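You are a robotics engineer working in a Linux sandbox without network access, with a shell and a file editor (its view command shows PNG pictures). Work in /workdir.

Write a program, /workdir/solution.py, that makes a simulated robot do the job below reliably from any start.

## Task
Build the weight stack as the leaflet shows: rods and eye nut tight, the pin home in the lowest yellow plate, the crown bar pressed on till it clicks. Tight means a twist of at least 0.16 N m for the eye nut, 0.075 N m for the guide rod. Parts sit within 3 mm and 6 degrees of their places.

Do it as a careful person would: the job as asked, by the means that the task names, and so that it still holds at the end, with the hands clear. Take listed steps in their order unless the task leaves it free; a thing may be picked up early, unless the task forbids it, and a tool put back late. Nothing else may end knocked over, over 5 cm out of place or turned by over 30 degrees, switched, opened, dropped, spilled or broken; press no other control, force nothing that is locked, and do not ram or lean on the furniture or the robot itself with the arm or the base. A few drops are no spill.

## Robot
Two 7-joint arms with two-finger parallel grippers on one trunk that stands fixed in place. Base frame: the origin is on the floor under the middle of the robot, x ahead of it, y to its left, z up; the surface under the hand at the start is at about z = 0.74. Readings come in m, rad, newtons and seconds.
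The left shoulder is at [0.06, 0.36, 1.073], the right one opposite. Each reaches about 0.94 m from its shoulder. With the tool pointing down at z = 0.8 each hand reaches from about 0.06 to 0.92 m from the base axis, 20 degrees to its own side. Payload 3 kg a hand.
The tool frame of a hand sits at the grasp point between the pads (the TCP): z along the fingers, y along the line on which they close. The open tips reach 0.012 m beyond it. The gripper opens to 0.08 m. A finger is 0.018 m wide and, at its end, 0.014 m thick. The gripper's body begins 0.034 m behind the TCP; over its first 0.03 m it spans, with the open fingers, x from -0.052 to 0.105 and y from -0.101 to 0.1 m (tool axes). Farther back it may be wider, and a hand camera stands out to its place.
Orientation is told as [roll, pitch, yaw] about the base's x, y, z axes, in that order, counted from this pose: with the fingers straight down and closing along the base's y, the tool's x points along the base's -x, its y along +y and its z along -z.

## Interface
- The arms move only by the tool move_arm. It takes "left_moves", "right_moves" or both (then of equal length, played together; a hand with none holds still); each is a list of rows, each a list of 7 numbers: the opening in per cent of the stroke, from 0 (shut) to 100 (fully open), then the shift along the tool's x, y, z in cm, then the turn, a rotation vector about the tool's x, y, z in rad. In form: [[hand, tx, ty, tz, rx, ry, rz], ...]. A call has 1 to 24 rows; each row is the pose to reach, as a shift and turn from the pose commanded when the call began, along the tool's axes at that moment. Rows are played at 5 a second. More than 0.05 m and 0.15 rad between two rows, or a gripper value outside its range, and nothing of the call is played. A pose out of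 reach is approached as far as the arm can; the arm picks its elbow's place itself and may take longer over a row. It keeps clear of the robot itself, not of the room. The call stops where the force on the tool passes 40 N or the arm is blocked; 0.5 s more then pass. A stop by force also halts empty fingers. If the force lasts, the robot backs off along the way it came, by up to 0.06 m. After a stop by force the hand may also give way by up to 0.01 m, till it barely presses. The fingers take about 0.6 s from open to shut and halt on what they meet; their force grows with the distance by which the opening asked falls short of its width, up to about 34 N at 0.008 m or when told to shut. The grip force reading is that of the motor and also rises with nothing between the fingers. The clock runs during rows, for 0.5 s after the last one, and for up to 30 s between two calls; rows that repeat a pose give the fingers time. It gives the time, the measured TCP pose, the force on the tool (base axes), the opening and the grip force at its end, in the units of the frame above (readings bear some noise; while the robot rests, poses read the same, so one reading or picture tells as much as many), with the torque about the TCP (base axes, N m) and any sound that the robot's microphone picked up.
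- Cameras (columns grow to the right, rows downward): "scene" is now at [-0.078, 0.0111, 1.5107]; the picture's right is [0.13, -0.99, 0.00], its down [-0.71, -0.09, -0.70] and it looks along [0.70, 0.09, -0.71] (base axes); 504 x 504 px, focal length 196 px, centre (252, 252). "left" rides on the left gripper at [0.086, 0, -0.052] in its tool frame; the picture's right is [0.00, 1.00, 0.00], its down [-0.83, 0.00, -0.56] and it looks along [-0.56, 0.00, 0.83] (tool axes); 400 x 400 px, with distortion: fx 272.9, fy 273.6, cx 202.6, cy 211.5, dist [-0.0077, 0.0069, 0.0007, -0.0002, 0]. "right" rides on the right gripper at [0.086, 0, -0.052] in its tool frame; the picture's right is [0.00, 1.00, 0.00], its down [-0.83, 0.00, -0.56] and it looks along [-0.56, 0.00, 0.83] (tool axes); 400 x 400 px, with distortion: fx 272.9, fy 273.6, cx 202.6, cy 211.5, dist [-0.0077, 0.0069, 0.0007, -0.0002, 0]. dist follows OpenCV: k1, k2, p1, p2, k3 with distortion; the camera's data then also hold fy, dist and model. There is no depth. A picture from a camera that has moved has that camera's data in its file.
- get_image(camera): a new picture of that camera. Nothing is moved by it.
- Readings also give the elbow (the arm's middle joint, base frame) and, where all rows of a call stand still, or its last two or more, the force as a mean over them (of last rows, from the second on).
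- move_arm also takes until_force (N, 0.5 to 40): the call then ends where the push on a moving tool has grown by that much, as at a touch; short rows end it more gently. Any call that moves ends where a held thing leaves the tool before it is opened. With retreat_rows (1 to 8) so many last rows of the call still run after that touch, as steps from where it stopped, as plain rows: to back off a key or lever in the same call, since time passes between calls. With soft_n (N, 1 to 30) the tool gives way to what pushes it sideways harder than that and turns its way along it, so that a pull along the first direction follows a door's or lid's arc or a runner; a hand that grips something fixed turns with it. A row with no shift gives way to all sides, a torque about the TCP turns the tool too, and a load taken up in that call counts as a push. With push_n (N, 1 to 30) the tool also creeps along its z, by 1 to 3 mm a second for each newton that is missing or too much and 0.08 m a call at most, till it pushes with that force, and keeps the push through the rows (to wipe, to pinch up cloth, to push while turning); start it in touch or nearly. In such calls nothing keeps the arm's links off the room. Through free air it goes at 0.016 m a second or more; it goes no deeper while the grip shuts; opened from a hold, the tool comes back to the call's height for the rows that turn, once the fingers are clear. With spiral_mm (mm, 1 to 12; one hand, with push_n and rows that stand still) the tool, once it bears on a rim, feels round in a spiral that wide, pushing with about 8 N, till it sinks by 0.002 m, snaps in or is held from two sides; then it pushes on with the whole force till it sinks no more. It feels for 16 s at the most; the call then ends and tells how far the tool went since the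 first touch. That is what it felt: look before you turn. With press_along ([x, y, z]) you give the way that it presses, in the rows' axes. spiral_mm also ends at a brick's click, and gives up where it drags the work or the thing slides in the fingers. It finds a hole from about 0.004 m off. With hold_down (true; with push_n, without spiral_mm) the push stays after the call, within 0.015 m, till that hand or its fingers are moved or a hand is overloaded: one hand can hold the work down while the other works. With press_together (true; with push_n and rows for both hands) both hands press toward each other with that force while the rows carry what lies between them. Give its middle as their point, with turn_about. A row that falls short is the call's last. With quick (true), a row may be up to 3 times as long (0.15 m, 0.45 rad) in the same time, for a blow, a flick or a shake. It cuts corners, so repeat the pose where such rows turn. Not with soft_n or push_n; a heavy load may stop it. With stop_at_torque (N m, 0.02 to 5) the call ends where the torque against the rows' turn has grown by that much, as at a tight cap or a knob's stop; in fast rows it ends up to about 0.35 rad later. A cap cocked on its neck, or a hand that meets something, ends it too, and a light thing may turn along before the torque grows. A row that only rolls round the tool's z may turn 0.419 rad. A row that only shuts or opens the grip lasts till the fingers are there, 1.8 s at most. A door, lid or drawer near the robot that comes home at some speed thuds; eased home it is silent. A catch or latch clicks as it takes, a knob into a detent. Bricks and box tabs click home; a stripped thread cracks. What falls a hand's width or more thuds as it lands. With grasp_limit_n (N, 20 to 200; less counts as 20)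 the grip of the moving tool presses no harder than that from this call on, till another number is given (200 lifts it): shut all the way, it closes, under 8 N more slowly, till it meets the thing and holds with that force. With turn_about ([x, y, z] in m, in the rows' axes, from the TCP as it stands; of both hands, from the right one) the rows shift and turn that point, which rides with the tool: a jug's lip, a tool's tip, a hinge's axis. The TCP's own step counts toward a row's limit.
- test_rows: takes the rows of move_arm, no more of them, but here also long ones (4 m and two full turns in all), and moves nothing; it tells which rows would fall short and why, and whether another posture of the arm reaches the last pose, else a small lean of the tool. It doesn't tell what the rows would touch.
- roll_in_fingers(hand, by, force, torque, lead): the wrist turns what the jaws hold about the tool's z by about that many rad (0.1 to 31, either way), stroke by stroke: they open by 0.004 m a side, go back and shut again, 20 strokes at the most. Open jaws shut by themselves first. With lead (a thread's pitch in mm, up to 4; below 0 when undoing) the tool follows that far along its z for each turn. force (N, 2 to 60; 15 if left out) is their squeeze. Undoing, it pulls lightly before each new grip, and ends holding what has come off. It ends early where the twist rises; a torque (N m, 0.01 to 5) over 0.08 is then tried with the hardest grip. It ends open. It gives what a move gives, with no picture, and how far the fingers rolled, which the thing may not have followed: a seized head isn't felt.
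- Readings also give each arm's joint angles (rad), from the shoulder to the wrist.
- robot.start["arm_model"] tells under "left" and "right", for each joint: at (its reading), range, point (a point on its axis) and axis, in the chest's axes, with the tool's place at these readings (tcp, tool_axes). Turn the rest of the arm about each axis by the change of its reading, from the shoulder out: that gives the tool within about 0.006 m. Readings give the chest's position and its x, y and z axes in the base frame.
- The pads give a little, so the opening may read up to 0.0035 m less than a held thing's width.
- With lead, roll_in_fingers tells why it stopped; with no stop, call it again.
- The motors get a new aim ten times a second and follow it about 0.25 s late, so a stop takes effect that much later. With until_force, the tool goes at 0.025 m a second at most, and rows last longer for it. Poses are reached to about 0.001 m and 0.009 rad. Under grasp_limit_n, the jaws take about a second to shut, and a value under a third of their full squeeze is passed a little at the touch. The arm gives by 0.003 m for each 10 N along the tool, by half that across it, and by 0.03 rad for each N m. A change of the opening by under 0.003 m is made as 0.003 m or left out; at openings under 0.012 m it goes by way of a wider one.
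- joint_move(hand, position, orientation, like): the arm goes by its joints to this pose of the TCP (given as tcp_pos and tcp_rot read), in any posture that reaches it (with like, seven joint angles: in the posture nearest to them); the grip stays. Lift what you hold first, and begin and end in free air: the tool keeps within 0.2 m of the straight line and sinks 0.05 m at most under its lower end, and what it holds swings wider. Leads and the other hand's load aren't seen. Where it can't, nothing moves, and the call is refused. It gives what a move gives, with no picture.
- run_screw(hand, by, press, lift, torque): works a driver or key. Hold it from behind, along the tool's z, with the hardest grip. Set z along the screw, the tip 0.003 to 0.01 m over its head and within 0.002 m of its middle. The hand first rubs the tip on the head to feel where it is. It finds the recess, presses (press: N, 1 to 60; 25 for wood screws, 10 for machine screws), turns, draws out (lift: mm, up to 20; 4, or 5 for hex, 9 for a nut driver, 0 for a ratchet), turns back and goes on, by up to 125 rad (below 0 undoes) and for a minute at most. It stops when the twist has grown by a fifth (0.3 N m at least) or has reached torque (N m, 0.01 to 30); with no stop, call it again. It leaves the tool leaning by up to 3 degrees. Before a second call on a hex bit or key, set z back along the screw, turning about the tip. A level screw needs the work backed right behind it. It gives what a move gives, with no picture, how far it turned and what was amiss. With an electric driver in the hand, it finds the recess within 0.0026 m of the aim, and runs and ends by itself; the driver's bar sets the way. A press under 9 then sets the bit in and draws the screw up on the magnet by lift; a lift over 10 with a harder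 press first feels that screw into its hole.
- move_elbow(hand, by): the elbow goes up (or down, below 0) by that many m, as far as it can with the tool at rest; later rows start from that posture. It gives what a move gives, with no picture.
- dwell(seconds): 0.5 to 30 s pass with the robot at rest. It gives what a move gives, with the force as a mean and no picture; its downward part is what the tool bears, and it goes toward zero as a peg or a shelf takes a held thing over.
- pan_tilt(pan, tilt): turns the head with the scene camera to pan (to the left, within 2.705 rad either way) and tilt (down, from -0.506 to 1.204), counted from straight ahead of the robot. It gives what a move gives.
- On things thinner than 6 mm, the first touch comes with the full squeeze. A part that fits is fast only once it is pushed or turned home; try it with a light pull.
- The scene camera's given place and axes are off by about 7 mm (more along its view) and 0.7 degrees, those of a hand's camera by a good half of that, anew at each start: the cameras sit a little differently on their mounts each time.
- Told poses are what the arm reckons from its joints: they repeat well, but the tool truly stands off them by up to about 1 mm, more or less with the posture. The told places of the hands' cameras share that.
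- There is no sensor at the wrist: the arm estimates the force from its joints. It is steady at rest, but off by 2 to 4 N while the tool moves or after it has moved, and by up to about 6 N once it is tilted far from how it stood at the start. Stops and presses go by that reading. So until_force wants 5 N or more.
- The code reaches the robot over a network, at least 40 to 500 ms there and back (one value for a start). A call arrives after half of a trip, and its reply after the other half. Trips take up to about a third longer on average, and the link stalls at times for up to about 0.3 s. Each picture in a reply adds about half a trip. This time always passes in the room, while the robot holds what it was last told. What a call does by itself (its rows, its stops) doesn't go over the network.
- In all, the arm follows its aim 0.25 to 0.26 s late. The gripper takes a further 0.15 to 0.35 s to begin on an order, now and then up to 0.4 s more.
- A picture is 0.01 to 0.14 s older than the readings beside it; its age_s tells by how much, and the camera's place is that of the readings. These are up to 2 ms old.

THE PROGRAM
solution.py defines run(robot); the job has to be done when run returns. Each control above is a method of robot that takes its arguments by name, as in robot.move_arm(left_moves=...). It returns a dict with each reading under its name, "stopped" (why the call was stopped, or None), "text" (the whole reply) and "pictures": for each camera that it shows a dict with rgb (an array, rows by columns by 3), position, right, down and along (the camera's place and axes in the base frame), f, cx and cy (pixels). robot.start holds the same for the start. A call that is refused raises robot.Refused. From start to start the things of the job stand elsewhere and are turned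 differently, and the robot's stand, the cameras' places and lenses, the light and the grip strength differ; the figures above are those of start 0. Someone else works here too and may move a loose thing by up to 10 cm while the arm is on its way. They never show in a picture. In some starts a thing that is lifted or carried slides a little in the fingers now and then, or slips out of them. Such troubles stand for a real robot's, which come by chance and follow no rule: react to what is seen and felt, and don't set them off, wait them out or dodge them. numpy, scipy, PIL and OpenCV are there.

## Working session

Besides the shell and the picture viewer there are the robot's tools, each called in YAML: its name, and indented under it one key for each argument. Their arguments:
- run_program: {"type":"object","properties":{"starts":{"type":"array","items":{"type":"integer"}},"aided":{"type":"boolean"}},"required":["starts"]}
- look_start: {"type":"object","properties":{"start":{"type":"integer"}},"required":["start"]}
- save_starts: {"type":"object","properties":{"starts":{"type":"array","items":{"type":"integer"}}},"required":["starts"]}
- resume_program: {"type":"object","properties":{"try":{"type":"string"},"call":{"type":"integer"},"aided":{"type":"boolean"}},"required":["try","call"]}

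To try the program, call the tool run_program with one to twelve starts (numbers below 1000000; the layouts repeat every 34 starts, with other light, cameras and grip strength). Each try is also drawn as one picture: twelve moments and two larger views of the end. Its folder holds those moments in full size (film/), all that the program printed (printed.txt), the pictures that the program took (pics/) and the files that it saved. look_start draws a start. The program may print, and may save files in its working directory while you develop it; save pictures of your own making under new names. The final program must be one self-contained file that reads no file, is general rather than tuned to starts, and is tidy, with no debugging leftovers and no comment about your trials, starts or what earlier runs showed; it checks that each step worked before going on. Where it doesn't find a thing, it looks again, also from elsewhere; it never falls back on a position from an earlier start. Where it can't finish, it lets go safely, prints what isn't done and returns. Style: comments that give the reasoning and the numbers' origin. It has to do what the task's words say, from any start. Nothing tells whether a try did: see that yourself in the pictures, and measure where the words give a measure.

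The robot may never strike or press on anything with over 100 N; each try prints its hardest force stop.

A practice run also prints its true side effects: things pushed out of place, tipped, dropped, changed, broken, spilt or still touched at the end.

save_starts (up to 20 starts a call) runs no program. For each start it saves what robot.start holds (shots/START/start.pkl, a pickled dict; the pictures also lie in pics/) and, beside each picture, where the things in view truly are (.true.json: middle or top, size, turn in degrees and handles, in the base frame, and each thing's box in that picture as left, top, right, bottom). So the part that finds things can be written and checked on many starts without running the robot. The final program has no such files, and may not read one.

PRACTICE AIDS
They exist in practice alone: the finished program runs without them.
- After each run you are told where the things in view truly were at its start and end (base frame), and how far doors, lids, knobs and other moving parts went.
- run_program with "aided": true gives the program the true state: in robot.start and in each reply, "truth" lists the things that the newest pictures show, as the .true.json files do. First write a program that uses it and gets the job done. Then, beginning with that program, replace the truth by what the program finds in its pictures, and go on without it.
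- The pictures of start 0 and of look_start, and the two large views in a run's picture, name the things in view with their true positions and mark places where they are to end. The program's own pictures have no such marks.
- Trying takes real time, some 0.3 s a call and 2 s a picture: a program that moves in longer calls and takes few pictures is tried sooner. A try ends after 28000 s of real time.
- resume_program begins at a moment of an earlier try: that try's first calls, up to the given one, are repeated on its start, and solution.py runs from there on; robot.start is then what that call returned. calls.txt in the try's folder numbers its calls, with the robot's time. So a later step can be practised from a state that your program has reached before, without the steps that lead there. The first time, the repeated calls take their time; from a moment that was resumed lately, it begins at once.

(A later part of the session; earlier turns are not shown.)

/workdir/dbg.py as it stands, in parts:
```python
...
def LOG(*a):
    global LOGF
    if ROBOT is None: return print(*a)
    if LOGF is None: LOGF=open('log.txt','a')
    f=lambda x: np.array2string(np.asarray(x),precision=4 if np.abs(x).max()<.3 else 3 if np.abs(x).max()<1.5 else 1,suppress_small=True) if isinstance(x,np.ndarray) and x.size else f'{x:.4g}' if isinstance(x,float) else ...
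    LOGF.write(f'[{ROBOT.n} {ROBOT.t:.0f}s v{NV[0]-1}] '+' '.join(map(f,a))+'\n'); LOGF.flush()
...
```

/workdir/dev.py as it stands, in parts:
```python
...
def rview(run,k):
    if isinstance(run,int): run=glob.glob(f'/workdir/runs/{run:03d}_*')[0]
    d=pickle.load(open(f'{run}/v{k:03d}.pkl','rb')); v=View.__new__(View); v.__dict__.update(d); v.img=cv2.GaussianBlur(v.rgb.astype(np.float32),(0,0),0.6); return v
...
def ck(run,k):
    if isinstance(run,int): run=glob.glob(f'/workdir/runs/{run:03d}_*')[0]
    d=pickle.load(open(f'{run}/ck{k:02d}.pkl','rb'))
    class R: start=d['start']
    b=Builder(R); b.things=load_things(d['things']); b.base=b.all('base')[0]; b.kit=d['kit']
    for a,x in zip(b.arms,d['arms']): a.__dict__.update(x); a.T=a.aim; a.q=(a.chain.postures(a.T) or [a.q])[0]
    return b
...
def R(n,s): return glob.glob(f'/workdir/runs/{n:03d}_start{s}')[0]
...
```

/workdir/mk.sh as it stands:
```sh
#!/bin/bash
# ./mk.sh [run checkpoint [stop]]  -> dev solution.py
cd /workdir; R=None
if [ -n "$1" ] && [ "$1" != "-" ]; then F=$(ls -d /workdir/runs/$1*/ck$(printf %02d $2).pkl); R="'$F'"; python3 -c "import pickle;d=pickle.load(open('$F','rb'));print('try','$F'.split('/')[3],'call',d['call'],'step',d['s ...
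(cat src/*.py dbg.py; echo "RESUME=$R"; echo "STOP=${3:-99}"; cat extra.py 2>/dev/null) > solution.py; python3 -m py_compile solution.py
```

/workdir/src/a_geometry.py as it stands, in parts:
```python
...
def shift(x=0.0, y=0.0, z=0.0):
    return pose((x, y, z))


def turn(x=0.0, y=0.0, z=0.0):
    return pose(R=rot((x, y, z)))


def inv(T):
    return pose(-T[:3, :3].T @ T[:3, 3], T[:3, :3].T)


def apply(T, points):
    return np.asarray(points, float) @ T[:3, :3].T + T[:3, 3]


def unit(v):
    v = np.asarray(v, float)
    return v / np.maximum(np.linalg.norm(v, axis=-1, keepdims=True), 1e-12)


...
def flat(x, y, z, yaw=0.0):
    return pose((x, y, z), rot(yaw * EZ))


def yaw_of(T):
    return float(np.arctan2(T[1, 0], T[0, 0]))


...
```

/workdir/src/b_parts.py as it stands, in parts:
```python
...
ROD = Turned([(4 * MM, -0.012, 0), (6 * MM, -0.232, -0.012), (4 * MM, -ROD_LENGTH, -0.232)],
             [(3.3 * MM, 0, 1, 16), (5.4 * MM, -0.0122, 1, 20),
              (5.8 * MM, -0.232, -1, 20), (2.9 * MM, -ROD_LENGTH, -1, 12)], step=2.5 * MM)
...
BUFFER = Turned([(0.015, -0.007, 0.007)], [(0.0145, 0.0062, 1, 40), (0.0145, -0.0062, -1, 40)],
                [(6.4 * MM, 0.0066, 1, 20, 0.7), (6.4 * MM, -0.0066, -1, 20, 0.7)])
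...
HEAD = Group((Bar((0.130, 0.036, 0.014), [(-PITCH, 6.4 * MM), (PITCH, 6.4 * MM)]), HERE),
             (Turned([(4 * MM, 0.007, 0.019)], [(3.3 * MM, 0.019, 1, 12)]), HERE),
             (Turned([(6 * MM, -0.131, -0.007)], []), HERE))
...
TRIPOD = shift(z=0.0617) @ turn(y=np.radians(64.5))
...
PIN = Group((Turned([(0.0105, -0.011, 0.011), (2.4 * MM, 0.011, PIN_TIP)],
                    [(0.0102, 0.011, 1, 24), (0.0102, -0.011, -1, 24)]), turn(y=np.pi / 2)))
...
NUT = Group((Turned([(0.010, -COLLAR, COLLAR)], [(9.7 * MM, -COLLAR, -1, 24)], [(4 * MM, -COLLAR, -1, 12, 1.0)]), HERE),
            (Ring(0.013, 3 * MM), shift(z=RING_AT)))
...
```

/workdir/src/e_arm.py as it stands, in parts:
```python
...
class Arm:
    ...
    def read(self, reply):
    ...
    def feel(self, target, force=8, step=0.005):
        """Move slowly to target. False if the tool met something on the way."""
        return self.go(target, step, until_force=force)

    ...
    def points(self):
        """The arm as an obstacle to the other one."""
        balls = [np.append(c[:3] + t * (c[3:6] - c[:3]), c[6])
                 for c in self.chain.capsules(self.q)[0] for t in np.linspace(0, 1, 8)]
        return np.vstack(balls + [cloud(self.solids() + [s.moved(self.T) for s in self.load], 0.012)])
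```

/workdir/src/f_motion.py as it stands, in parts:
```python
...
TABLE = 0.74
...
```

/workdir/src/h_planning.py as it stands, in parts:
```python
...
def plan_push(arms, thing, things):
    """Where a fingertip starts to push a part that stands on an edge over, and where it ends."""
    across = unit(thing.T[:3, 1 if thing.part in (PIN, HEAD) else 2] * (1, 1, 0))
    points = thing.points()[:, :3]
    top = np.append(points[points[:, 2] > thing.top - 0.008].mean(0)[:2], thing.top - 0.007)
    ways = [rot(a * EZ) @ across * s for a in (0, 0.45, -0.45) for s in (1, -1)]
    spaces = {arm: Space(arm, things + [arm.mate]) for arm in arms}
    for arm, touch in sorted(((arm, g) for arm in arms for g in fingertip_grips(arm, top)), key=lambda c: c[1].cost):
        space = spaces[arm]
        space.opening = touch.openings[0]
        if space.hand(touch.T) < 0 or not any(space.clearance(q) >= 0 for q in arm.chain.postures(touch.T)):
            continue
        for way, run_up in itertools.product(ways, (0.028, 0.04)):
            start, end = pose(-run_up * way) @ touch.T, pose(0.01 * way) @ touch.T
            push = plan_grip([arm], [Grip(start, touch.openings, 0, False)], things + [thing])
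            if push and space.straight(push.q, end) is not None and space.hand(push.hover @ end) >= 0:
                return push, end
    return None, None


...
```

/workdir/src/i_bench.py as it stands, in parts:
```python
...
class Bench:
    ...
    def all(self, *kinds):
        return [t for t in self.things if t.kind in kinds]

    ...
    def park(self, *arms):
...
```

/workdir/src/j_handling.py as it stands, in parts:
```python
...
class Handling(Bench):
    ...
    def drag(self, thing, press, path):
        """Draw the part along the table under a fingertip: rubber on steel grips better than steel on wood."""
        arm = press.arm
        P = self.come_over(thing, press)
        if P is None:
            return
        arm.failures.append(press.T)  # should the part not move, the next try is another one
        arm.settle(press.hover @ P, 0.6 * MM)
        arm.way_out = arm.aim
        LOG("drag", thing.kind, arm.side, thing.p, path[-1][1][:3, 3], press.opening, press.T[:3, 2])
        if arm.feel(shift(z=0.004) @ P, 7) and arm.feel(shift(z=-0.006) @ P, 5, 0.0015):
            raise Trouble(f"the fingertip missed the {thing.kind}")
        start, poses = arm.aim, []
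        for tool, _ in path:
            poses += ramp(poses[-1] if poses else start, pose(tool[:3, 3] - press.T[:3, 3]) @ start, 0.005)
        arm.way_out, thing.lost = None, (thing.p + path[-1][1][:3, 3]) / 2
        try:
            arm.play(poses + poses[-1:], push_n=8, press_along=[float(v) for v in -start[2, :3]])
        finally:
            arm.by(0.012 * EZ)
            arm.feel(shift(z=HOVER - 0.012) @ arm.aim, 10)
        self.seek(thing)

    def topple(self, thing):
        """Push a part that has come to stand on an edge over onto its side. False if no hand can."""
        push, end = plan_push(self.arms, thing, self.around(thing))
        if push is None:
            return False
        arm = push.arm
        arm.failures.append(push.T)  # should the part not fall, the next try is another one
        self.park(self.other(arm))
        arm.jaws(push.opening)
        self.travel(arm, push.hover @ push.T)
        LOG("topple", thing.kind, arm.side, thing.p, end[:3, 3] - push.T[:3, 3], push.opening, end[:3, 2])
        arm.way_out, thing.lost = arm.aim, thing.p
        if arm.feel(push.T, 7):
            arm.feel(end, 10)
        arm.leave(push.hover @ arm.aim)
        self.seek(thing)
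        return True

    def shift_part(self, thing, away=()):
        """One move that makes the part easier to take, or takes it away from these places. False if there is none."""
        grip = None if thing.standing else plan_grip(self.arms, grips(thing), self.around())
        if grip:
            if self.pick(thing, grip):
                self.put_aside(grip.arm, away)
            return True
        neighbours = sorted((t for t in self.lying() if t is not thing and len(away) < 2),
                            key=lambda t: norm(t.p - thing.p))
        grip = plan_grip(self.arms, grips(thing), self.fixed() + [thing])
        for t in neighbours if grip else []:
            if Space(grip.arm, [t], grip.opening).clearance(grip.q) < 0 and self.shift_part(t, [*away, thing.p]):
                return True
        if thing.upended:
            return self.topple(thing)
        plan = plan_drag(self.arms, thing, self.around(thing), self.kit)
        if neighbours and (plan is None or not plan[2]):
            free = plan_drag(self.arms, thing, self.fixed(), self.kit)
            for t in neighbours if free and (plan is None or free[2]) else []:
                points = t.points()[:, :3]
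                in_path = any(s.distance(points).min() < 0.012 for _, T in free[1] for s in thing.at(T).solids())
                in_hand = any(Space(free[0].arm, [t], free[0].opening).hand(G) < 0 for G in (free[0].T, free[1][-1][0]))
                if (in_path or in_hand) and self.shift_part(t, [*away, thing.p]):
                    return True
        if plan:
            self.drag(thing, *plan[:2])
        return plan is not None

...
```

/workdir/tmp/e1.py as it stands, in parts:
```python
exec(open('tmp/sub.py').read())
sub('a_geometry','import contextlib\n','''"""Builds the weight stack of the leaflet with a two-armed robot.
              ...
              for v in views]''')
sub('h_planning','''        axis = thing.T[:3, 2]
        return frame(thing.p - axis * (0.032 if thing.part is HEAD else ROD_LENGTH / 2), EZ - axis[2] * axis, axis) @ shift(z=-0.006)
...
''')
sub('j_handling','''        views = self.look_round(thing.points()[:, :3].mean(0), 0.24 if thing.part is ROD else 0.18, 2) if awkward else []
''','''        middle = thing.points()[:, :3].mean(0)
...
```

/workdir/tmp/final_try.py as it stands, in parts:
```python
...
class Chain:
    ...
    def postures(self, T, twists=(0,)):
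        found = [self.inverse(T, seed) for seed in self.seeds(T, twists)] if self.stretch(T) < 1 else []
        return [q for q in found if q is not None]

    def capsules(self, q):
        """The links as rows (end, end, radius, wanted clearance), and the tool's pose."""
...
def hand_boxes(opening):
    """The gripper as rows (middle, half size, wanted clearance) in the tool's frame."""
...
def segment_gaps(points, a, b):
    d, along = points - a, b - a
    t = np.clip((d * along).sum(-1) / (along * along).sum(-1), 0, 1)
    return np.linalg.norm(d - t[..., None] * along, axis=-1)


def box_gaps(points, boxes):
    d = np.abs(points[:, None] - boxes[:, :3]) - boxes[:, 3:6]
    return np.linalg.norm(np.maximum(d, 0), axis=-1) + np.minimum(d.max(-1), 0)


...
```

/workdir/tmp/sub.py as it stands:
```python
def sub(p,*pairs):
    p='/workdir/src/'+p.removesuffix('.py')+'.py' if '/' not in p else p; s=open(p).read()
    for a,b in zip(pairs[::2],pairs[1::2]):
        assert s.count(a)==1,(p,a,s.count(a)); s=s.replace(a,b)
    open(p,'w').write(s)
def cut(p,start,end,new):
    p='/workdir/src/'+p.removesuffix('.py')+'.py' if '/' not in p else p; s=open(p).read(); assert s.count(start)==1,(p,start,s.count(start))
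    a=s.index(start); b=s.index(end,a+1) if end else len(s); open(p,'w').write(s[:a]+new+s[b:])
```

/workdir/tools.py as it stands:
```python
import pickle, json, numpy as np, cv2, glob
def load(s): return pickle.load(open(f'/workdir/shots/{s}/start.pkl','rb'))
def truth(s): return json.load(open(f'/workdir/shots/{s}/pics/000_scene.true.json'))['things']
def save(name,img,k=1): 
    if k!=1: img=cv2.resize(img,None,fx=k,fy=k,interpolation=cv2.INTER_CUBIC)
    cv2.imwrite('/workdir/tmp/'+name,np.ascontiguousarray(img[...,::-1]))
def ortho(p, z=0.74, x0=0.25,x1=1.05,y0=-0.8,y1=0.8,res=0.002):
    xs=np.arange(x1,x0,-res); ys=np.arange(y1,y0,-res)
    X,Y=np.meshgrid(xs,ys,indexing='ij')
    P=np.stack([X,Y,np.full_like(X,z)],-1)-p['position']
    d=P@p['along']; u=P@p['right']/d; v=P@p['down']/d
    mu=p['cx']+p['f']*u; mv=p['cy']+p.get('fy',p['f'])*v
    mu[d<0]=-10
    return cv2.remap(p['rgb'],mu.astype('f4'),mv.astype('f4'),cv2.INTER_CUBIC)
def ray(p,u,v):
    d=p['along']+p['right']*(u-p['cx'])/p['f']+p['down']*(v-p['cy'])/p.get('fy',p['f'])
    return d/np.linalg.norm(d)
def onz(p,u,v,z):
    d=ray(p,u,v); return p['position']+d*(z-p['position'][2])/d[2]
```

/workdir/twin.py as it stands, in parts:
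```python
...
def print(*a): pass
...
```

View /workdir/runs/043_start44/film.png

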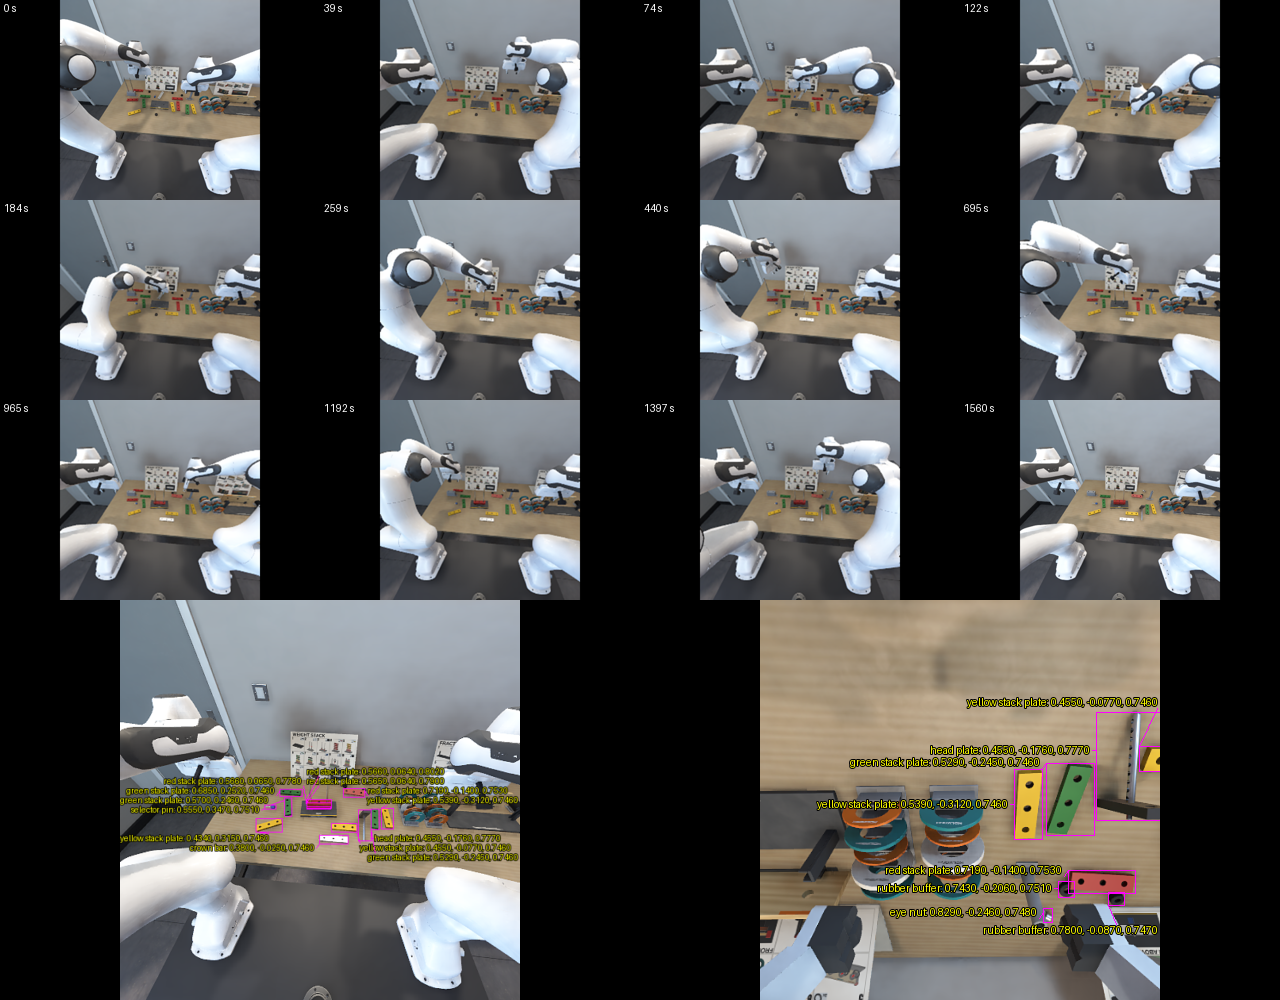

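```bash
cd /workdir; cat > tmp/e2.py <<'E'
exec(open('tmp/sub.py').read())
sub('h_planning','''    """Where a fingertip starts to push a part that stands on an edge over, and where it ends."""
    across = unit(thing.T[:3, 1 if thing.part in (PIN, HEAD) else 2] * (1, 1, 0))
''','''    """Where a fingertip starts and ends to push over a part that stands on an edge, or a leaning one off its prop."""
    across = unit(thing.T[:3, 1 if thing.upended and thing.part in (PIN, HEAD) else 2] * (1, 1, 0))
''','''for s in (1, -1)]
    spaces''','''for s in ((1, -1) if thing.upended else (1,))]
    spaces''')
sub('j_handling','''        """Push a part that has come to stand on an edge over onto its side. False if no hand can."""''',
'''        """Push a part that stands on an edge or leans on something, so that it falls flat. False if no hand can."""''',
'''        if thing.upended:
            return self.topple(thing)''','''        if thing.upended or thing.askew and thing.part not in (ROD, HEAD, NUT):
            return self.topple(thing)''')
E
python3 tmp/e2.py; grep -n "drag\|missed\|TROUBLE\|confirm buffer" runs/043_start83/log.txt | cut -c1-200 | tail -32; for s in 83 36 41 42; do echo == $s; grep -B9 -A1 "has not caught" runs/043_start$s/log.txt | cut -c1-210; done
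```

```text
16:[126 228s v37] confirm buffer 0.921 [ 0.6 -1.7  0. ]
18:[129 232s v37] drag buffer right [ 0.902 -0.245  0.747] [ 0.871 -0.273  0.747] 0.08 [ 0.063  0.136 -0.989]
21:[149 276s v43] confirm buffer 0.8925 [ 0.45 -0.37  0.  ]
23:[152 280s v43] drag buffer right [ 0.897 -0.252  0.747] [ 0.866 -0.252  0.747] 0.08 [ 0.064  0.135 -0.989]
70:[288 812s v66] confirm buffer 0.6387 [ 0.453 -0.16   0.   ]
83:[319 883s v71] confirm buffer 0.929 [ 0.382 -0.007  0.   ]
197:[646 1543s v115] TROUBLE green left arm: stopped in row 3 (left hand): the held thing left the tool; the commanded pose is now the measured one
280:[888 2014s v150] TROUBLE nut the nut's thread has not caught
316:[1031 2303s v159] confirm buffer 0.779 [ 1.228 -0.731  0.   ]
333:[1070 2379s v166] confirm buffer 0.9221 [ 0.175 -0.651  0.   ]
335:[1073 2383s v166] drag buffer left [0.915 0.274 0.747] [0.885 0.275 0.747] 0.08 [ 0.326 -0.639 -0.697]
336:[1075 2388s v166] TROUBLE buffer the fingertip missed the buffer
338:[1094 2435s v171] confirm buffer 0.8777 [0.048  0.0239 0.    ]
340:[1097 2439s v171] drag buffer left [0.915 0.274 0.747] [0.885 0.259 0.747] 0.08 [ 0.369 -0.725 -0.582]
341:[1099 2443s v171] TROUBLE buffer the fingertip missed the buffer
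347:[1152 2532s v192] confirm buffer 0.9383 [ 0.151 -0.528  0.   ]
349:[1156 2537s v192] drag buffer left [0.915 0.274 0.747] [0.885 0.275 0.747] 0.08 [ 0.326 -0.639 -0.697]
350:[1158 2541s v192] TROUBLE buffer the fingertip missed the buffer
356:[1211 2628s v213] confirm buffer 0.9452 [ 0.056 -0.564  0.   ]
358:[1213 2631s v213] drag buffer left [0.915 0.274 0.747] [0.885 0.274 0.747] 0.08 [ 0.326 -0.639 -0.697]
361:[1229 2669s v217] confirm buffer 0.6048 [-0.312 -0.299  0.   ]
== 83
[855 1940s v145] --- step 16 nut
[865 1968s v148] confirm nut 0.6203025 [ 0.8 -2.4 -2.1]
[865 1968s v148]    last 0.7206 68
[875 1988s v149] anchor 0.6923 182 [-0.02  -0.424  0.504] [ 0.0017  0.0034 -0.0007] [0.0492 0.0374 0.0466]
[877 1992s v150] anchor 0.7927 164 [-1.   1.6 -0.2] [ 0.0011  0.0045 -0.0015] [0.151 0.347 0.154]
[877 1992s v150] regard nut 0.6484 128 [ 4.2  0.4 -0.5] [-0.001  -0.0895 -0.    ] [0.37  0.246 0.111] [0.0064 0.0102 0.01  ] 0.6484
[884 2006s v150]    !! move_arm stopped in row 5 (right hand): touch
[885 2008s v150]    !! move_arm stopped in row 6 (right hand): touch
[885 2008s v150] poke nut 0 0 0.6367 2.637 [-0.8 -0.9 -0.6]
[888 2014s v150] TROUBLE nut the nut's thread has not caught
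[894 2028s v150] put aside nut [ 0.612 -0.248  0.747] 0 0.0005352 True
== 36
[1040 2328s v161] swing home right [ 0.518 -0.062 -0.443 -0.028 -0.339  0.069  0.313]
[1041 2330s v161]    swung [ 0.0065 -0.0013 -0.0031  0.0018 -0.0021  0.0009  0.008 ] [-0.0006 -0.0001 -0.0005]
[1045 2339s v162] regard nut 0.7143 56 [1.079 0.029 0.315] [0.0304 0.0089 0.0005] [0.739 0.799 0.252] [0.0089 0.0064 0.0096] 0.7143
[1049 2348s v163] regard nut 0.6 110 [ 0.603 -0.612 -0.03 ] [-0.046  -0.0058  0.0023] [0.231 0.325 0.132] [0.0058 0.0044 0.0092] 0.6
[1065 2380s v164] anchor 0.7308 182 [-0.397 -0.261 -0.107] [0.0027 0.0003 0.0083] [0.0479 0.0376 0.0466]
[1067 2384s v165] anchor 0.7 150 [ 0.981  0.5   -1.261] [-0.0008  0.0002 -0.0031] [0.171 0.371 0.186]
[1067 2384s v165] regard nut 0.4907 108 [-0.5 -1.6 -1.9] [ 0.0169 -0.0329  0.0003] [0.438 0.303 0.128] [0.0078 0.0111 0.01  ] 0.4
[1074 2397s v165]    !! move_arm stopped in row 7 (left hand): touch
[1074 2397s v165] poke nut 0 0 3.116 3.116 [-0.2  2.1 -0.3]
[1077 2403s v165] TROUBLE nut the nut's thread has not caught
[1083 2421s v165] put aside nut [ 0.455 -0.15   0.747] 0 0.0006004 True
== 41
[903 1938s v138]    !! move_arm stopped in row 4 (left hand): touch
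[903 1938s v138] poke nut 0.0018 0 -0.8994 -0.8994 [-1.3 -0.5  0.6]
[908 1944s v138]    !! move_arm stopped in row 4 (left hand): touch
[909 1945s v138]    !! move_arm stopped in row 5 (left hand): touch
[909 1945s v138] poke nut 0.0018 3.142 0.7 0.7 [-1.5 -0.4  0.8]
[915 1952s v138]    !! move_arm stopped in row 5 (left hand): touch
[915 1952s v138] poke nut 0.0018 4.189 0.3 0.3 [-2.   1.7  0.6]
[921 1959s v138]    !! move_arm stopped in row 5 (left hand): touch
[921 1959s v138] poke nut 0.0018 1.047 2.8 2.8 [0.4 0.9 1.6]
[924 1965s v138] TROUBLE nut the nut's thread has not caught
[930 1982s v138] put aside nut [ 0.484 -0.     0.747] 0 0.001748 True
== 42
[976 2435s v152]    !! move_arm stopped in row 4 (left hand): touch
[976 2435s v152] poke nut 0.0018 4.189 0.2 0.2 [ 1.9 -1.   0.3]
[982 2443s v152]    !! move_arm stopped in row 4 (left hand): touch
[982 2443s v152] poke nut 0.0018 1.047 0.3 0.3 [ 2.  -0.8 -0.8]
[985 2448s v152]    !! move_arm stopped in row 4 (left hand): touch
[985 2448s v152] poke nut 0.0018 5.236 -0.1 -0.1 [ 0.6 -1.2  0.7]
[991 2456s v152]    !! move_arm stopped in row 6 (left hand): touch
[992 2458s v152]    !! move_arm stopped in row 5 (left hand): touch
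[992 2458s v152] poke nut 0.0018 2.094 2.8 2.8 [ 1.1 -1.2  1.8]
[995 2465s v152] TROUBLE nut the nut's thread has not caught
[1002 2487s v152]    !! move_arm stopped in row 10 (left hand): touch
```

```bash
cd /workdir; python3 - <<'E'
exec(open('tmp/sub.py').read())
sub('j_handling','''        if arm.feel(shift(z=0.004) @ P, 7) and arm.feel(shift(z=-0.006) @ P, 5, 0.0015):
''','''        deepest = 0.009 if thing.part is BUFFER else 0.006  # a corner of the finger sinks into a buffer's hole
        if arm.feel(shift(z=0.004) @ P, 7) and arm.feel(shift(z=-deepest) @ P, 5, 0.0015):
''')
E
for s in 93 47; do echo == $s; grep -B5 -A3 "TROUBLE.*out of reach" runs/043_start$s/log.txt | cut -c1-330; done; echo == 42; grep -B4 -A5 "TROUBLE.*does not hold" runs/043_start42/log.txt | cut -c1-200; echo == 40;  grep -A9 "TROUBLE head\|TROUBLE rod" runs/043_start40/log.txt | grep -v "fallen?" | cut -c1-200
cat > extra.py <<'E'
def exp(b):
    b.park(*b.arms)
    h=b.all('head')[0]; h.T=flat(.505,-.176,TABLE,0)@TRIPOD
    if h.points()[:,0].mean()>.505: h.T=flat(.505,-.176,TABLE,0)@TRIPOD@turn(z=np.pi)
    LOG('head',h.points()[:,:3].mean(0))
    return 7
E
./mk.sh 043_start44 9 9; rm extra.py; tail -3 runs/043_start44/calls.txt
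```

```text
== 93
[1111 2541s v170] regard buffer 0.8425 46 [ 1.8 -0.1 -1.9] [ 0.0029 -0.0096  0.002 ] [0.2718 0.1555 0.1713] [0.0088 0.0097 0.0094] 0.8425
[1111 2541s v170] sides [([0.032, 0.02, -0.045], 150), ([0.023, 0.075, -0.033], 148)]
[1115 2545s v172] anchor 0.7258 299 [-0.746 -0.264 -0.909] [0.0002 0.0003 0.0022] [0.0623 0.061  0.2301]
[1115 2545s v172] regard buffer 0.8526 44 [ 0.114 -0.356 -0.626] [0.0023 0.0004 0.0017] [0.2659 0.1377 0.1666] [0.0089 0.0098 0.0095] 0.8526
[1116 2547s v172]    !! move_arm right hand out of reach, approached as far as the arm can: row 4 (row 4: the arm is stretched; short by 0.008 m and 0.0 rad) | hardest press of base, trunk or arm so far: 32 N
[1116 2547s v172] TROUBLE buffer right arm: a pose was out of reach
[1121 2559s v172]    !! move_arm hardest press of base, trunk or arm so far: 32 N | stopped in row 10 (right hand): touch
[1121 2559s v172] put aside buffer [ 0.738 -0.2    0.747] -0.7854 0.002413 True
[1130 2584s v174] follow base 0.8842 [-0.0212  0.1703  0.    ] -0.0005049 2
== 47
[1293 2709s v209] regard buffer 0.8073 47 [ 0.648  0.195 -0.656] [ 0.0077 -0.0223  0.0054] [0.2506 0.1082 0.149 ] [0.0089 0.0099 0.0095] 0.8073
[1293 2709s v209] sides [([0.032, 0.076, -0.045], 148), ([0.023, 0.02, -0.033], 126)]
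[1297 2712s v211] anchor 0.8115 244 [ 0.319 -0.074 -0.259] [-0.0012 -0.0001 -0.0013] [0.069 0.067 0.303]
[1297 2712s v211] regard buffer 0.8244 47 [ 0.989  0.191 -0.595] [ 0.0121 -0.0215  0.0088] [0.2539 0.0809 0.1429] [0.0086 0.0109 0.0093] 0.8244
[1298 2713s v211]    !! move_arm right hand out of reach, approached as far as the arm can: row 1 (row 1: the arm is stretched; short by 0.008 m and 0.017 rad)
[1298 2713s v211] TROUBLE buffer right arm: a pose was out of reach
[1303 2724s v211] put aside buffer [ 0.713 -0.3    0.747] 0 0.0008025 True
[1307 2735s v211] swing home right [ 0.2974 -0.0301 -0.2652 -0.0024 -0.1951  0.021   0.1764]
[1308 2736s v211]    swung [ 0.0094  0.0009 -0.0092 -0.0004 -0.0071 -0.002   0.0054] [-0.     -0.0002  0.0002]
== 42
[331 976s v63] jaws stopped right 0.0248 22.1 [ 1.2 -0.5 -0.7]
[334 981s v63]    !! move_arm stopped in row 2 (right hand): the held thing left the tool; the commanded pose is now the measured one
[334 981s v63] jaws stopped right 0.0248 23 [ 1.3 -0.8 -0.7]
[335 982s v63] bad hold buffer right 0.0248 21.6 [ 0.833 -0.127  0.756]
[335 982s v63] TROUBLE buffer the right hand does not hold the buffer as it should
[347 1014s v66] found buffer 0.9812 [ 0.834 -0.126  0.747] [0. 0. 1.]
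[353 1032s v68] follow base 0.9018 [-0.407  0.311  0.   ] -0.004018 2
[357 1042s v69] confirm buffer 0.7258 [-0.118  0.303  0.   ]
[357 1042s v69]    last 0.921 68
[367 1061s v70] regard buffer 0.8075 46 [-0.285  0.529 -0.382] [ 0.0011 -0.0394 -0.0002] [0.381 0.095 0.308] [0.0061 0.0077 0.0099] 0.8075
== 40
[222 600s v49] TROUBLE rod left arm: stopped in row 15 (left hand): the held thing left the tool; the commanded pose is now the measured one
[230 614s v51] still stands rod 0.1875
--
[871 2158s v148] TROUBLE head right arm: stopped in row 5 (right hand): the held thing left the tool; the commanded pose is now the measured one
[880 2176s v150] still stands head 0.9333
[881 2182s v150] swing home right [ 0.32  -0.029 -0.288 -0.003 -0.215  0.017  0.188]
[882 2184s v150]    swung [ 0.0083  0.0008 -0.0069 -0.0003 -0.0069 -0.0041  0.0008] [-0.0002  0.0003  0.0001]
[887 2197s v152] follow base 0.9053 [ 0.1207 -0.0759  0.    ] 0.0001406 2
[892 2205s v154] fixture head 0.8006 0.8076 [-0.339  0.25   0.387] [ 0.0044 -0.001   0.0021]
[901 2224s v155] regard head 0.787 108 [-0.0769  0.1645  0.2209] [ 0.0023 -0.0062  0.0025] [0.047  0.0289 0.0578] [0.0046 0.0011 0.0008] 0.787
[901 2224s v155] sides [([0.0, 0.075, -0.04], 145), ([0.0, -0.075, -0.04], 147)]
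[905 2229s v157] anchor 0.8694 291 [0.087 0.049 0.473] [ 0.0006 -0.0005 -0.0039] [0.0481 0.0421 0.114 ]
[905 2229s v157] regard head 0.8519 108 [-0.1159  0.0618  0.2794] [ 0.0002 -0.0026 -0.0047] [0.0544 0.0292 0.0629] [0.0046 0.0011 0.0008] 0.8519
try 043_start44 call 549 step 7
662 1555.2 s move_arm
663 1558.8 s move_arm
664 1560.1 s joint_move
```

```bash
cd /workdir; for f in runs/043_start*/log.txt runs/040_start*/log.txt runs/039_start*/log.txt; do n=$(grep -n -m1 "hardest press" $f | cut -d: -f1); [ -n "$n" ] && { echo "== $f $(grep -o 'so far: [0-9]* N' $f | sort -u | tr '\n' ' ')"; sed -n "$((n-6)),${n}p" $f | cut -c1-250; }; done; ls runs/043_start93 | grep -v '^v[0-9]\|^ck'
```

```text
== runs/043_start93/log.txt so far: 31 N so far: 32 N 
[1094 2507s v168] anchor 0.8971 204 [-0.0696 -0.0737 -0.0133] [ 0.0008 -0.0016 -0.0001] [0.0889 0.0976 0.0871]
[1094 2507s v168] locate pin 1 26 [-0.656 -0.278 -0.91 ] [ 0.     -0.0074  0.0121] [0.372 0.399 0.422] 1
[1096 2509s v168] === checkpoint 20 call 1096 cpu 64 q3 0.138 0.304
[1096 2509s v168] --- step 18 buffer
[1100 2521s v169] confirm buffer 0.6919 [-0.595 -0.853  0.   ]
[1100 2521s v169]    last 0.9323 68
[1105 2529s v169]    !! move_arm the right wrist leant on something, up to 31 N | hardest press of base, trunk or arm so far: 31 N
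calls.txt
film
film.png
log.txt
pics
printed.txt
solution.py
```

```bash
cd /workdir; sed -n '/\[1096 2509s v168\] --- step 18/,/1130 2584/p' runs/043_start93/log.txt | cut -c1-250; sed -n '1097,1108p' runs/043_start93/calls.txt; cat dev.py | head -70; cat show.py
```

```text
[1096 2509s v168] --- step 18 buffer
[1100 2521s v169] confirm buffer 0.6919 [-0.595 -0.853  0.   ]
[1100 2521s v169]    last 0.9323 68
[1105 2529s v169]    !! move_arm the right wrist leant on something, up to 31 N | hardest press of base, trunk or arm so far: 31 N
[1106 2531s v169]    !! move_arm the right wrist leant on something, up to 33 N | hardest press of base, trunk or arm so far: 32 N
[1107 2532s v169]    !! move_arm the right wrist leant on something, up to 24 N | hardest press of base, trunk or arm so far: 32 N
[1111 2541s v170] regard buffer 0.8425 46 [ 1.8 -0.1 -1.9] [ 0.0029 -0.0096  0.002 ] [0.2718 0.1555 0.1713] [0.0088 0.0097 0.0094] 0.8425
[1111 2541s v170] sides [([0.032, 0.02, -0.045], 150), ([0.023, 0.075, -0.033], 148)]
[1115 2545s v172] anchor 0.7258 299 [-0.746 -0.264 -0.909] [0.0002 0.0003 0.0022] [0.0623 0.061  0.2301]
[1115 2545s v172] regard buffer 0.8526 44 [ 0.114 -0.356 -0.626] [0.0023 0.0004 0.0017] [0.2659 0.1377 0.1666] [0.0089 0.0098 0.0095] 0.8526
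[1116 2547s v172]    !! move_arm right hand out of reach, approached as far as the arm can: row 4 (row 4: the arm is stretched; short by 0.008 m and 0.0 rad) | hardest press of base, trunk or arm so far: 32 N
[1116 2547s v172] TROUBLE buffer right arm: a pose was out of reach
[1121 2559s v172]    !! move_arm hardest press of base, trunk or arm so far: 32 N | stopped in row 10 (right hand): touch
[1121 2559s v172] put aside buffer [ 0.738 -0.2    0.747] -0.7854 0.002413 True
[1130 2584s v174] follow base 0.8842 [-0.0212  0.1703  0.    ] -0.0005049 2
1097 2510.7 s move_arm
1098 2516.4 s move_arm
1099 2520.7 s move_arm
1100 2520.9 s get_image
1101 2522.3 s move_arm
1102 2523.6 s move_arm
1103 2524.9 s move_arm
1104 2526.3 s move_arm
1105 2529.0 s move_arm
1106 2530.7 s move_arm
1107 2532.0 s move_arm
1108 2537.7 s move_arm
import glob,pickle,json,sys,time
for _f in sorted(glob.glob('/workdir/src/*.py')): exec(compile(open(_f).read(),_f,'exec'))
from tools import load,truth,save
np.set_printoptions(precision=4,suppress=True,linewidth=170)
def draw(view,items,k=3,crop=None,solids=()):
    im=cv2.resize(view.rgb,None,fx=k,fy=k,interpolation=cv2.INTER_CUBIC); al=[]
    for part,T in items:
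        e=visible_edges(part,T,view,solids)
        if not len(e): continue
        uv=view.project(apply(T,e[:,:3])); al.append(uv)
        for u in (uv+.5)*k-.5: cv2.circle(im,(int(u[0]*16),int(u[1]*16)),16,(255,0,255),-1,cv2.LINE_AA,4)
    if crop and al:
        uv=np.vstack(al); c=(uv.min(0)+uv.max(0))/2*k; h=max(np.ptp(uv,axis=0).max()*k/2+12*k,20*k)
        M=np.array([[crop/2/h,0,crop/2-c[0]*crop/2/h],[0,crop/2/h,crop/2-c[1]*crop/2/h]])
        im=cv2.warpAffine(im,M,(crop,crop),flags=cv2.INTER_LINEAR)
    elif crop: im=cv2.resize(im,(crop,crop))
    return np.ascontiguousarray(im[::-1,::-1])
def grid(ims,cols):
    ims=list(ims)
    while len(ims)%cols: ims.append(ims[0]*0)
    return np.vstack([np.hstack(ims[i:i+cols]) for i in range(0,len(ims),cols)])
def metric(view,o,u,v,hu,hv,px=480):
    """picture of the plane through o spanned by u (right), v (up), with 5 mm ticks"""
    res=2*max(hu,hv)/px
    a=np.arange(px)*res-max(hu,hv); U,V=np.meshgrid(a,-a)
    uv=view.project(np.array(o)+U[...,None]*u+V[...,None]*v).astype('f4')
    im=cv2.remap(view.rgb,uv[...,0],uv[...,1],cv2.INTER_CUBIC)
    for i in range(-20,21):
        for j in range(-20,21):
            cv2.circle(im,(int(px/2+i*.005/res),int(px/2+j*.005/res)),2 if i%2==0 and j%2==0 else 1,(0,255,255) if i and j else (255,0,255),-1)
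    return im
def axial(view,o,z,h,px=480):
    z=unit(z); u=unit(np.cross(z,view.eye-np.array(o))); return metric(view,o,u,z,h,h,px)
def rview(run,k):
    if isinstance(run,int): run=glob.glob(f'/workdir/runs/{run:03d}_*')[0]
    d=pickle.load(open(f'{run}/v{k:03d}.pkl','rb')); v=View.__new__(View); v.__dict__.update(d); v.img=cv2.GaussianBlur(v.rgb.astype(np.float32),(0,0),0.6); return v
def survey(s):
    d=pickle.load(open(sorted(glob.glob(f'/workdir/runs/*_start{s}/survey.pkl'))[-1],'rb')); V=[]
    for tag,side,p,o in d['views']:
        p=dict(p); p['rgb']=cv2.imdecode(p['rgb'],1); v=View(p,o,np.zeros(3),np.eye(4)); v.tag,v.side=tag,side; V.append(v)
    return V,d['truth'],d['start']
def calibrated(s):
    V,tr,st=survey(s); cal=pickle.load(open('/workdir/tmp/cal.pkl','rb'))[s]
    for side in('left','right'):
        w=wood_tint([v for v in V[:16] if v.side==side])
        for v in V:
            if v.side==side: v.wood=w; v.cam=v.told@cal[side][0]
    return V,tr,st,cal
def tr_of(tr,k): return [x for x in tr if {'pin':'selector','nut':'eye nut','head':'head pl'}.get(k,k+' stack' if k in('red','yellow','green') else k) in x['name']]
SURVEYS=(0,3,5,9,12,13,17,22,24,30,31,32)
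_d=open('/workdir/dbg.py').read()
exec(_d[_d.index('PARTS=dict'):_d.index('def checkpoint')])
def LOG(*a): print(*a)
def ck(run,k):
    if isinstance(run,int): run=glob.glob(f'/workdir/runs/{run:03d}_*')[0]
    d=pickle.load(open(f'{run}/ck{k:02d}.pkl','rb'))
    class R: start=d['start']
    b=Builder(R); b.things=load_things(d['things']); b.base=b.all('base')[0]; b.kit=d['kit']
    for a,x in zip(b.arms,d['arms']): a.__dict__.update(x); a.T=a.aim; a.q=(a.chain.postures(a.T) or [a.q])[0]
    return b
def held_of(v): return Thing(v.kind,PARTS[v.kind],v.T@v.held)
def dry(b):
    """arms that only pretend to move"""
    for a in b.arms:
        def play(poses,a=a,**o):
            for T in poses:
                q=a.chain.inverse(T,a.q)
                if q is None: raise Trouble('IK')
                a.q=q
            a.T=a.aim=poses[-1]; a.opening=a.grip if not a.thing else a.opening; return True
exec(open('/workdir/dev.py').read())
run=R(*map(int,sys.argv[1].split("_"))) if "_" in sys.argv[1] else int(sys.argv[1]); cols=int(sys.argv[2]); k=float(sys.argv[3]); ims=[]
for a in sys.argv[4:]:
    for i in (range(int(a.split('-')[0]),int(a.split('-')[1])+1) if '-' in a else [int(a)]):
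        try: v=rview(run,i)
        except FileNotFoundError: continue
        im=cv2.resize(np.ascontiguousarray(v.rgb[::-1,::-1]),None,fx=k,fy=k,interpolation=cv2.INTER_CUBIC if k>=1 else cv2.INTER_AREA); cv2.putText(im,f'{i}{v.side[0]}',(3,16),0,.6,(255,0,0),2); ims.append(im)
save('a.png',grid(ims,cols))
```

```bash
cd /workdir; cat > tmp/x1.py <<'E'
exec(open('/workdir/dev.py').read())
b=ck(R(43,93),20); v=rview(R(43,93),169); a=b.right
print(v.T, v.opening)
for t in b.things:
    if not t.built: print(t.kind,t.p,yaw_of(t.T), [s.half for s in t.part.solids] if t.kind=='clutter' else '')
G=shift(z=-.04)@v.T
for q in a.chain.postures(G):
    print('q',q)
    caps,T=a.chain.capsules(q)
    for t in b.things:
        P=t.points()
        g=[(segment_gaps(P[:,:3],c[:3],c[3:6])-P[:,3]).min()-c[6] for c in caps]
        h=(box_gaps(apply(inv(G),P[:,:3]),hand_boxes(v.opening))-P[:,3:]).min(0)
        if min(g)<.05 or h.min()<.02: print(t.kind,t.p,np.round(g,3),np.round(h,3))
    print(caps)
E
python3 tmp/x1.py; ls runs/043_start93/pics | tail -130 | head -3; ls runs/043_start93/film; python3 show.py 43_93 2 1 169 170
```

```text
[[ 0.7593  0.3906  0.5205  0.9103]
 [ 0.3207 -0.9206  0.2231 -0.1789]
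 [ 0.5663 -0.0025 -0.8242  0.7987]
 [ 0.      0.      0.      1.    ]] 0.0799
base [0.6604 0.0597 0.7494] -1.5704417054625117 
stand [ 0.7957 -0.2951  0.74  ] 1.5715041281731594 
holder [0.7953 0.4246 0.74  ] 1.5691746530519224 
crown [0.488  0.0749 0.746 ] -9.300574535111185e-17 
buffer [ 0.9211 -0.2051  0.747 ] 0.0 
clutter [0.9087 0.0903 0.74  ] 0.07124675968781485 [array([0.05 , 0.214, 0.155])]
clutter [ 0.903 -0.654  0.74 ] 0.0 [array([0.05 , 0.049, 0.155])]
clutter [ 0.666 -0.666  0.74 ] 0.0 [array([0.06  , 0.036 , 0.0575])]
clutter [ 0.6975 -0.4365  0.74  ] 0.0 [array([0.1005, 0.0435, 0.0575])]
clutter [ 0.7005 -0.5625  0.74  ] 0.0 [array([0.1035, 0.0495, 0.0575])]
wall [1.11 0.   0.74] 0.0 
q [ 0.1544  1.3907  0.1071  0.8321  0.128   0.3378 -3.5081]
stand [ 0.7957 -0.2951  0.74  ] [0.369 0.232 0.13  0.109 0.023 0.032 0.122] [0.031 0.057 0.161 0.131 0.125 0.11  0.098]
buffer [ 0.9211 -0.2051  0.747 ] [0.535 0.4   0.29  0.191 0.15  0.087 0.086] [ 0.029  0.041  0.074  0.053  0.06  -0.003  0.009]
[[ 0.0601 -0.3602  1.073   0.3805 -0.3012  1.049   0.075   0.03  ]
 [ 0.3805 -0.3012  1.049   0.5344 -0.2725  1.0335  0.07    0.03  ]
 [ 0.4958 -0.2825  1.0637  0.6271 -0.2484  0.9612  0.06    0.02  ]
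 [ 0.5698 -0.2283  1.0106  0.7201 -0.1444  0.8993  0.052   0.018 ]
 [ 0.7275 -0.2223  0.8829  0.8023 -0.2249  0.9293  0.055   0.012 ]
 [ 0.7825 -0.2334  0.9607  0.8398 -0.2089  0.87    0.047   0.008 ]
 [ 0.8886 -0.1881  0.8458  0.9395 -0.1664  0.8535  0.008   0.006 ]]
566_left.json
566_left.png
568_left.json
00_0s.png
01_48s.png
02_118s.png
03_201s.png
04_317s.png
05_547s.png
06_946s.png
07_1166s.png
08_1440s.png
09_1772s.png
10_2293s.png
11_2719s.png
```

View /workdir/tmp/a.png

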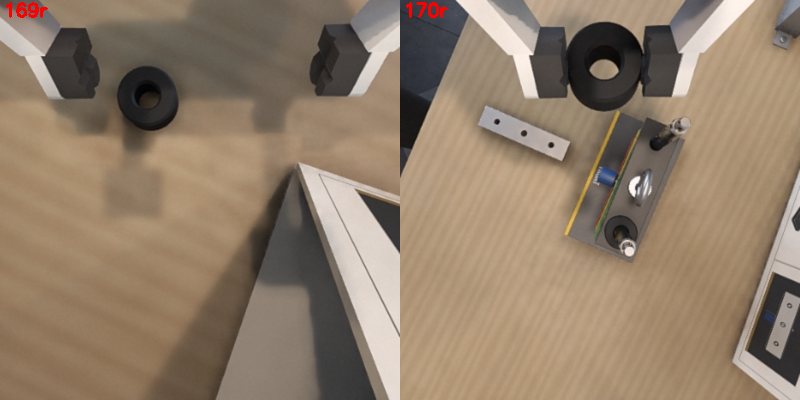

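```bash
cd /workdir; cp solution.py tmp/sol_44.py; cat > solution.py <<'E'
def run(robot):
    print(robot.start["right_joint angles"], robot.start["right_tcp_pos"], robot.start["right_elbow"], robot.start["text"][-200:])
E
```

```text
(no output)
```

resume_program:
  try: "043_start93"
  call: 1105

```text
start 93: the program ran to its end; ended at 2529 s after 0 calls; force stops 0; side effects: none; picture: runs/044_start93/film.png
truly, at the start (base frame, m): red stack plate middle [0.657, 0.21, 0.746], turned 3.0 degrees; red stack plate middle [0.625, -0.16, 0.746], turned 0.0 degrees; red stack plate middle [0.661, 0.447, 0.746], turned -42.0 degrees; red stack plate middle [0.772, -0.134, 0.746], turned -91.0 degrees; yellow stack plate middle [0.657, -0.09, 0.746], turned -8.0 degrees; yellow stack plate middle [0.632, 0.351, 0.746], turned 4.0 degrees; yellow stack plate middle [0.642, -0.329, 0.746], turned -161.0 degrees; green stack plate middle [0.712, 0.279, 0.746], turned -4.0 degrees; green stack plate middle [0.59, -0.253, 0.746], turned -3.0 degrees; green stack plate middle [0.821, 0.255, 0.746], turned -86.0 degrees; head plate middle [0.795, -0.295, 0.82], turned -90.0 degrees; selector pin middle [0.793, 0.152, 0.751], turned -95.0 degrees; rubber buffer middle [0.763, 0.202, 0.747], turned 165.0 degrees; rubber buffer middle [0.755, 0.006, 0.747], turned -95.0 degrees; rubber buffer middle [0.838, -0.193, 0.747], turned 74.0 degrees; rubber buffer middle [0.92, -0.205, 0.747], turned -85.0 degrees
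truly, at the end (base frame, m): red stack plate middle [0.659, 0.06, 0.778], turned -90.0 degrees; red stack plate middle [0.659, 0.06, 0.79], turned 90.0 degrees; red stack plate middle [0.659, 0.061, 0.814], turned -90.0 degrees; red stack plate middle [0.66, 0.06, 0.802], turned 90.0 degrees; yellow stack plate middle [0.66, 0.061, 0.826], turned -90.0 degrees; yellow stack plate middle [0.66, 0.061, 0.838], turned -90.0 degrees; yellow stack plate middle [0.66, 0.06, 0.85], turned -90.0 degrees; green stack plate middle [0.66, 0.06, 0.874], turned -91.0 degrees; green stack plate middle [0.66, 0.061, 0.886], turned -90.0 degrees; green stack plate middle [0.66, 0.06, 0.862], turned 89.0 degrees; head plate middle [0.66, 0.06, 0.842], turned -89.0 degrees; selector pin middle [0.65, 0.061, 0.825], turned -90.0 degrees; rubber buffer middle [0.66, 0.105, 0.765], turned 51.0 degrees; rubber buffer middle [0.66, 0.015, 0.765], turned 68.0 degrees; rubber buffer middle [0.66, 0.015, 0.913], turned 142.0 degrees; rubber buffer middle [0.92, -0.205, 0.747], turned -85.0 degrees
[-0.101, 1.511, 0.632, 0.754, -0.737, 0.429, -3.168] [0.9141, -0.1873, 0.7642] [0.383, -0.344, 1.025] hest position: [-0.0013, 0.0, 1.073]
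chest axes: [[1.0, -0.0001, 0.0013], [0.0001, 1.0, -0.0001], [-0.0013, 0.0001, 1.0]]
head pan, tilt: [0.04, 0.756]
hardest press of base, trunk or arm so far: 31 N
```

```bash
cd /workdir; cp tmp/sol_44.py solution.py
```

```text
(no output)
```

resume_program:
  try: "043_start44"
  call: 664

```text
start 44: the program ran to its end; ended at 1845 s after 141 calls; force stops 0; side effects: none; picture: runs/045_start44/film.png
truly, at the start (base frame, m): red stack plate middle [0.609, 0.391, 0.746], turned -83.0 degrees; red stack plate middle [0.567, -0.148, 0.746], turned 1.0 degrees; red stack plate middle [0.785, 0.367, 0.746], turned 90.0 degrees; red stack plate middle [0.68, -0.145, 0.746], turned -90.0 degrees; yellow stack plate middle [0.546, -0.086, 0.746], turned 8.0 degrees; yellow stack plate middle [0.434, 0.315, 0.746], turned -63.0 degrees; yellow stack plate middle [0.539, -0.312, 0.746], turned -177.0 degrees; green stack plate middle [0.57, 0.246, 0.746], turned 15.0 degrees; green stack plate middle [0.529, -0.245, 0.746], turned 174.0 degrees; green stack plate middle [0.685, 0.252, 0.746], turned -91.0 degrees; head plate middle [0.695, -0.295, 0.82], turned -90.0 degrees; selector pin middle [0.705, 0.129, 0.751], turned -99.0 degrees; rubber buffer middle [0.78, -0.087, 0.747], turned -19.0 degrees; rubber buffer middle [0.773, 0.214, 0.747], turned -132.0 degrees; rubber buffer middle [0.429, 0.084, 0.747], turned -13.0 degrees; rubber buffer middle [0.747, -0.205, 0.747], turned 171.0 degrees
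truly, at the end (base frame, m): red stack plate middle [0.565, 0.064, 0.79], turned 93.0 degrees; red stack plate middle [0.566, 0.065, 0.778], turned 94.0 degrees; red stack plate middle [0.566, 0.064, 0.802], turned -86.0 degrees; red stack plate middle [0.565, 0.064, 0.814], turned -86.0 degrees; yellow stack plate middle [0.565, 0.065, 0.826], turned 94.0 degrees; yellow stack plate middle [0.434, 0.315, 0.746], turned -63.0 degrees; yellow stack plate middle [0.539, -0.312, 0.746], turned -177.0 degrees; green stack plate middle [0.57, 0.246, 0.746], turned 15.0 degrees; green stack plate middle [0.529, -0.245, 0.746], turned 174.0 degrees; green stack plate middle [0.685, 0.252, 0.746], turned -91.0 degrees; head plate middle [0.451, -0.177, 0.777], turned -179.0 degrees; selector pin middle [0.555, 0.347, 0.751], turned 0.0 degrees; rubber buffer middle [0.78, -0.087, 0.747], turned -19.0 degrees; rubber buffer middle [0.726, -0.209, 0.754], turned 84.0 degrees; eye nut middle [0.829, -0.246, 0.748], turned -27.0 degrees; crown bar middle [0.38, -0.025, 0.746], turned -90.0 degrees
red: right arm: stopped in row 3 (right hand): the held thing left the tool; the commanded pose is now the measured one; trying again
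yellow: left arm: stopped in row 18 (left hand): the held thing left the tool; the commanded pose is now the measured one; trying again
done 690 calls 1844.7 s
```

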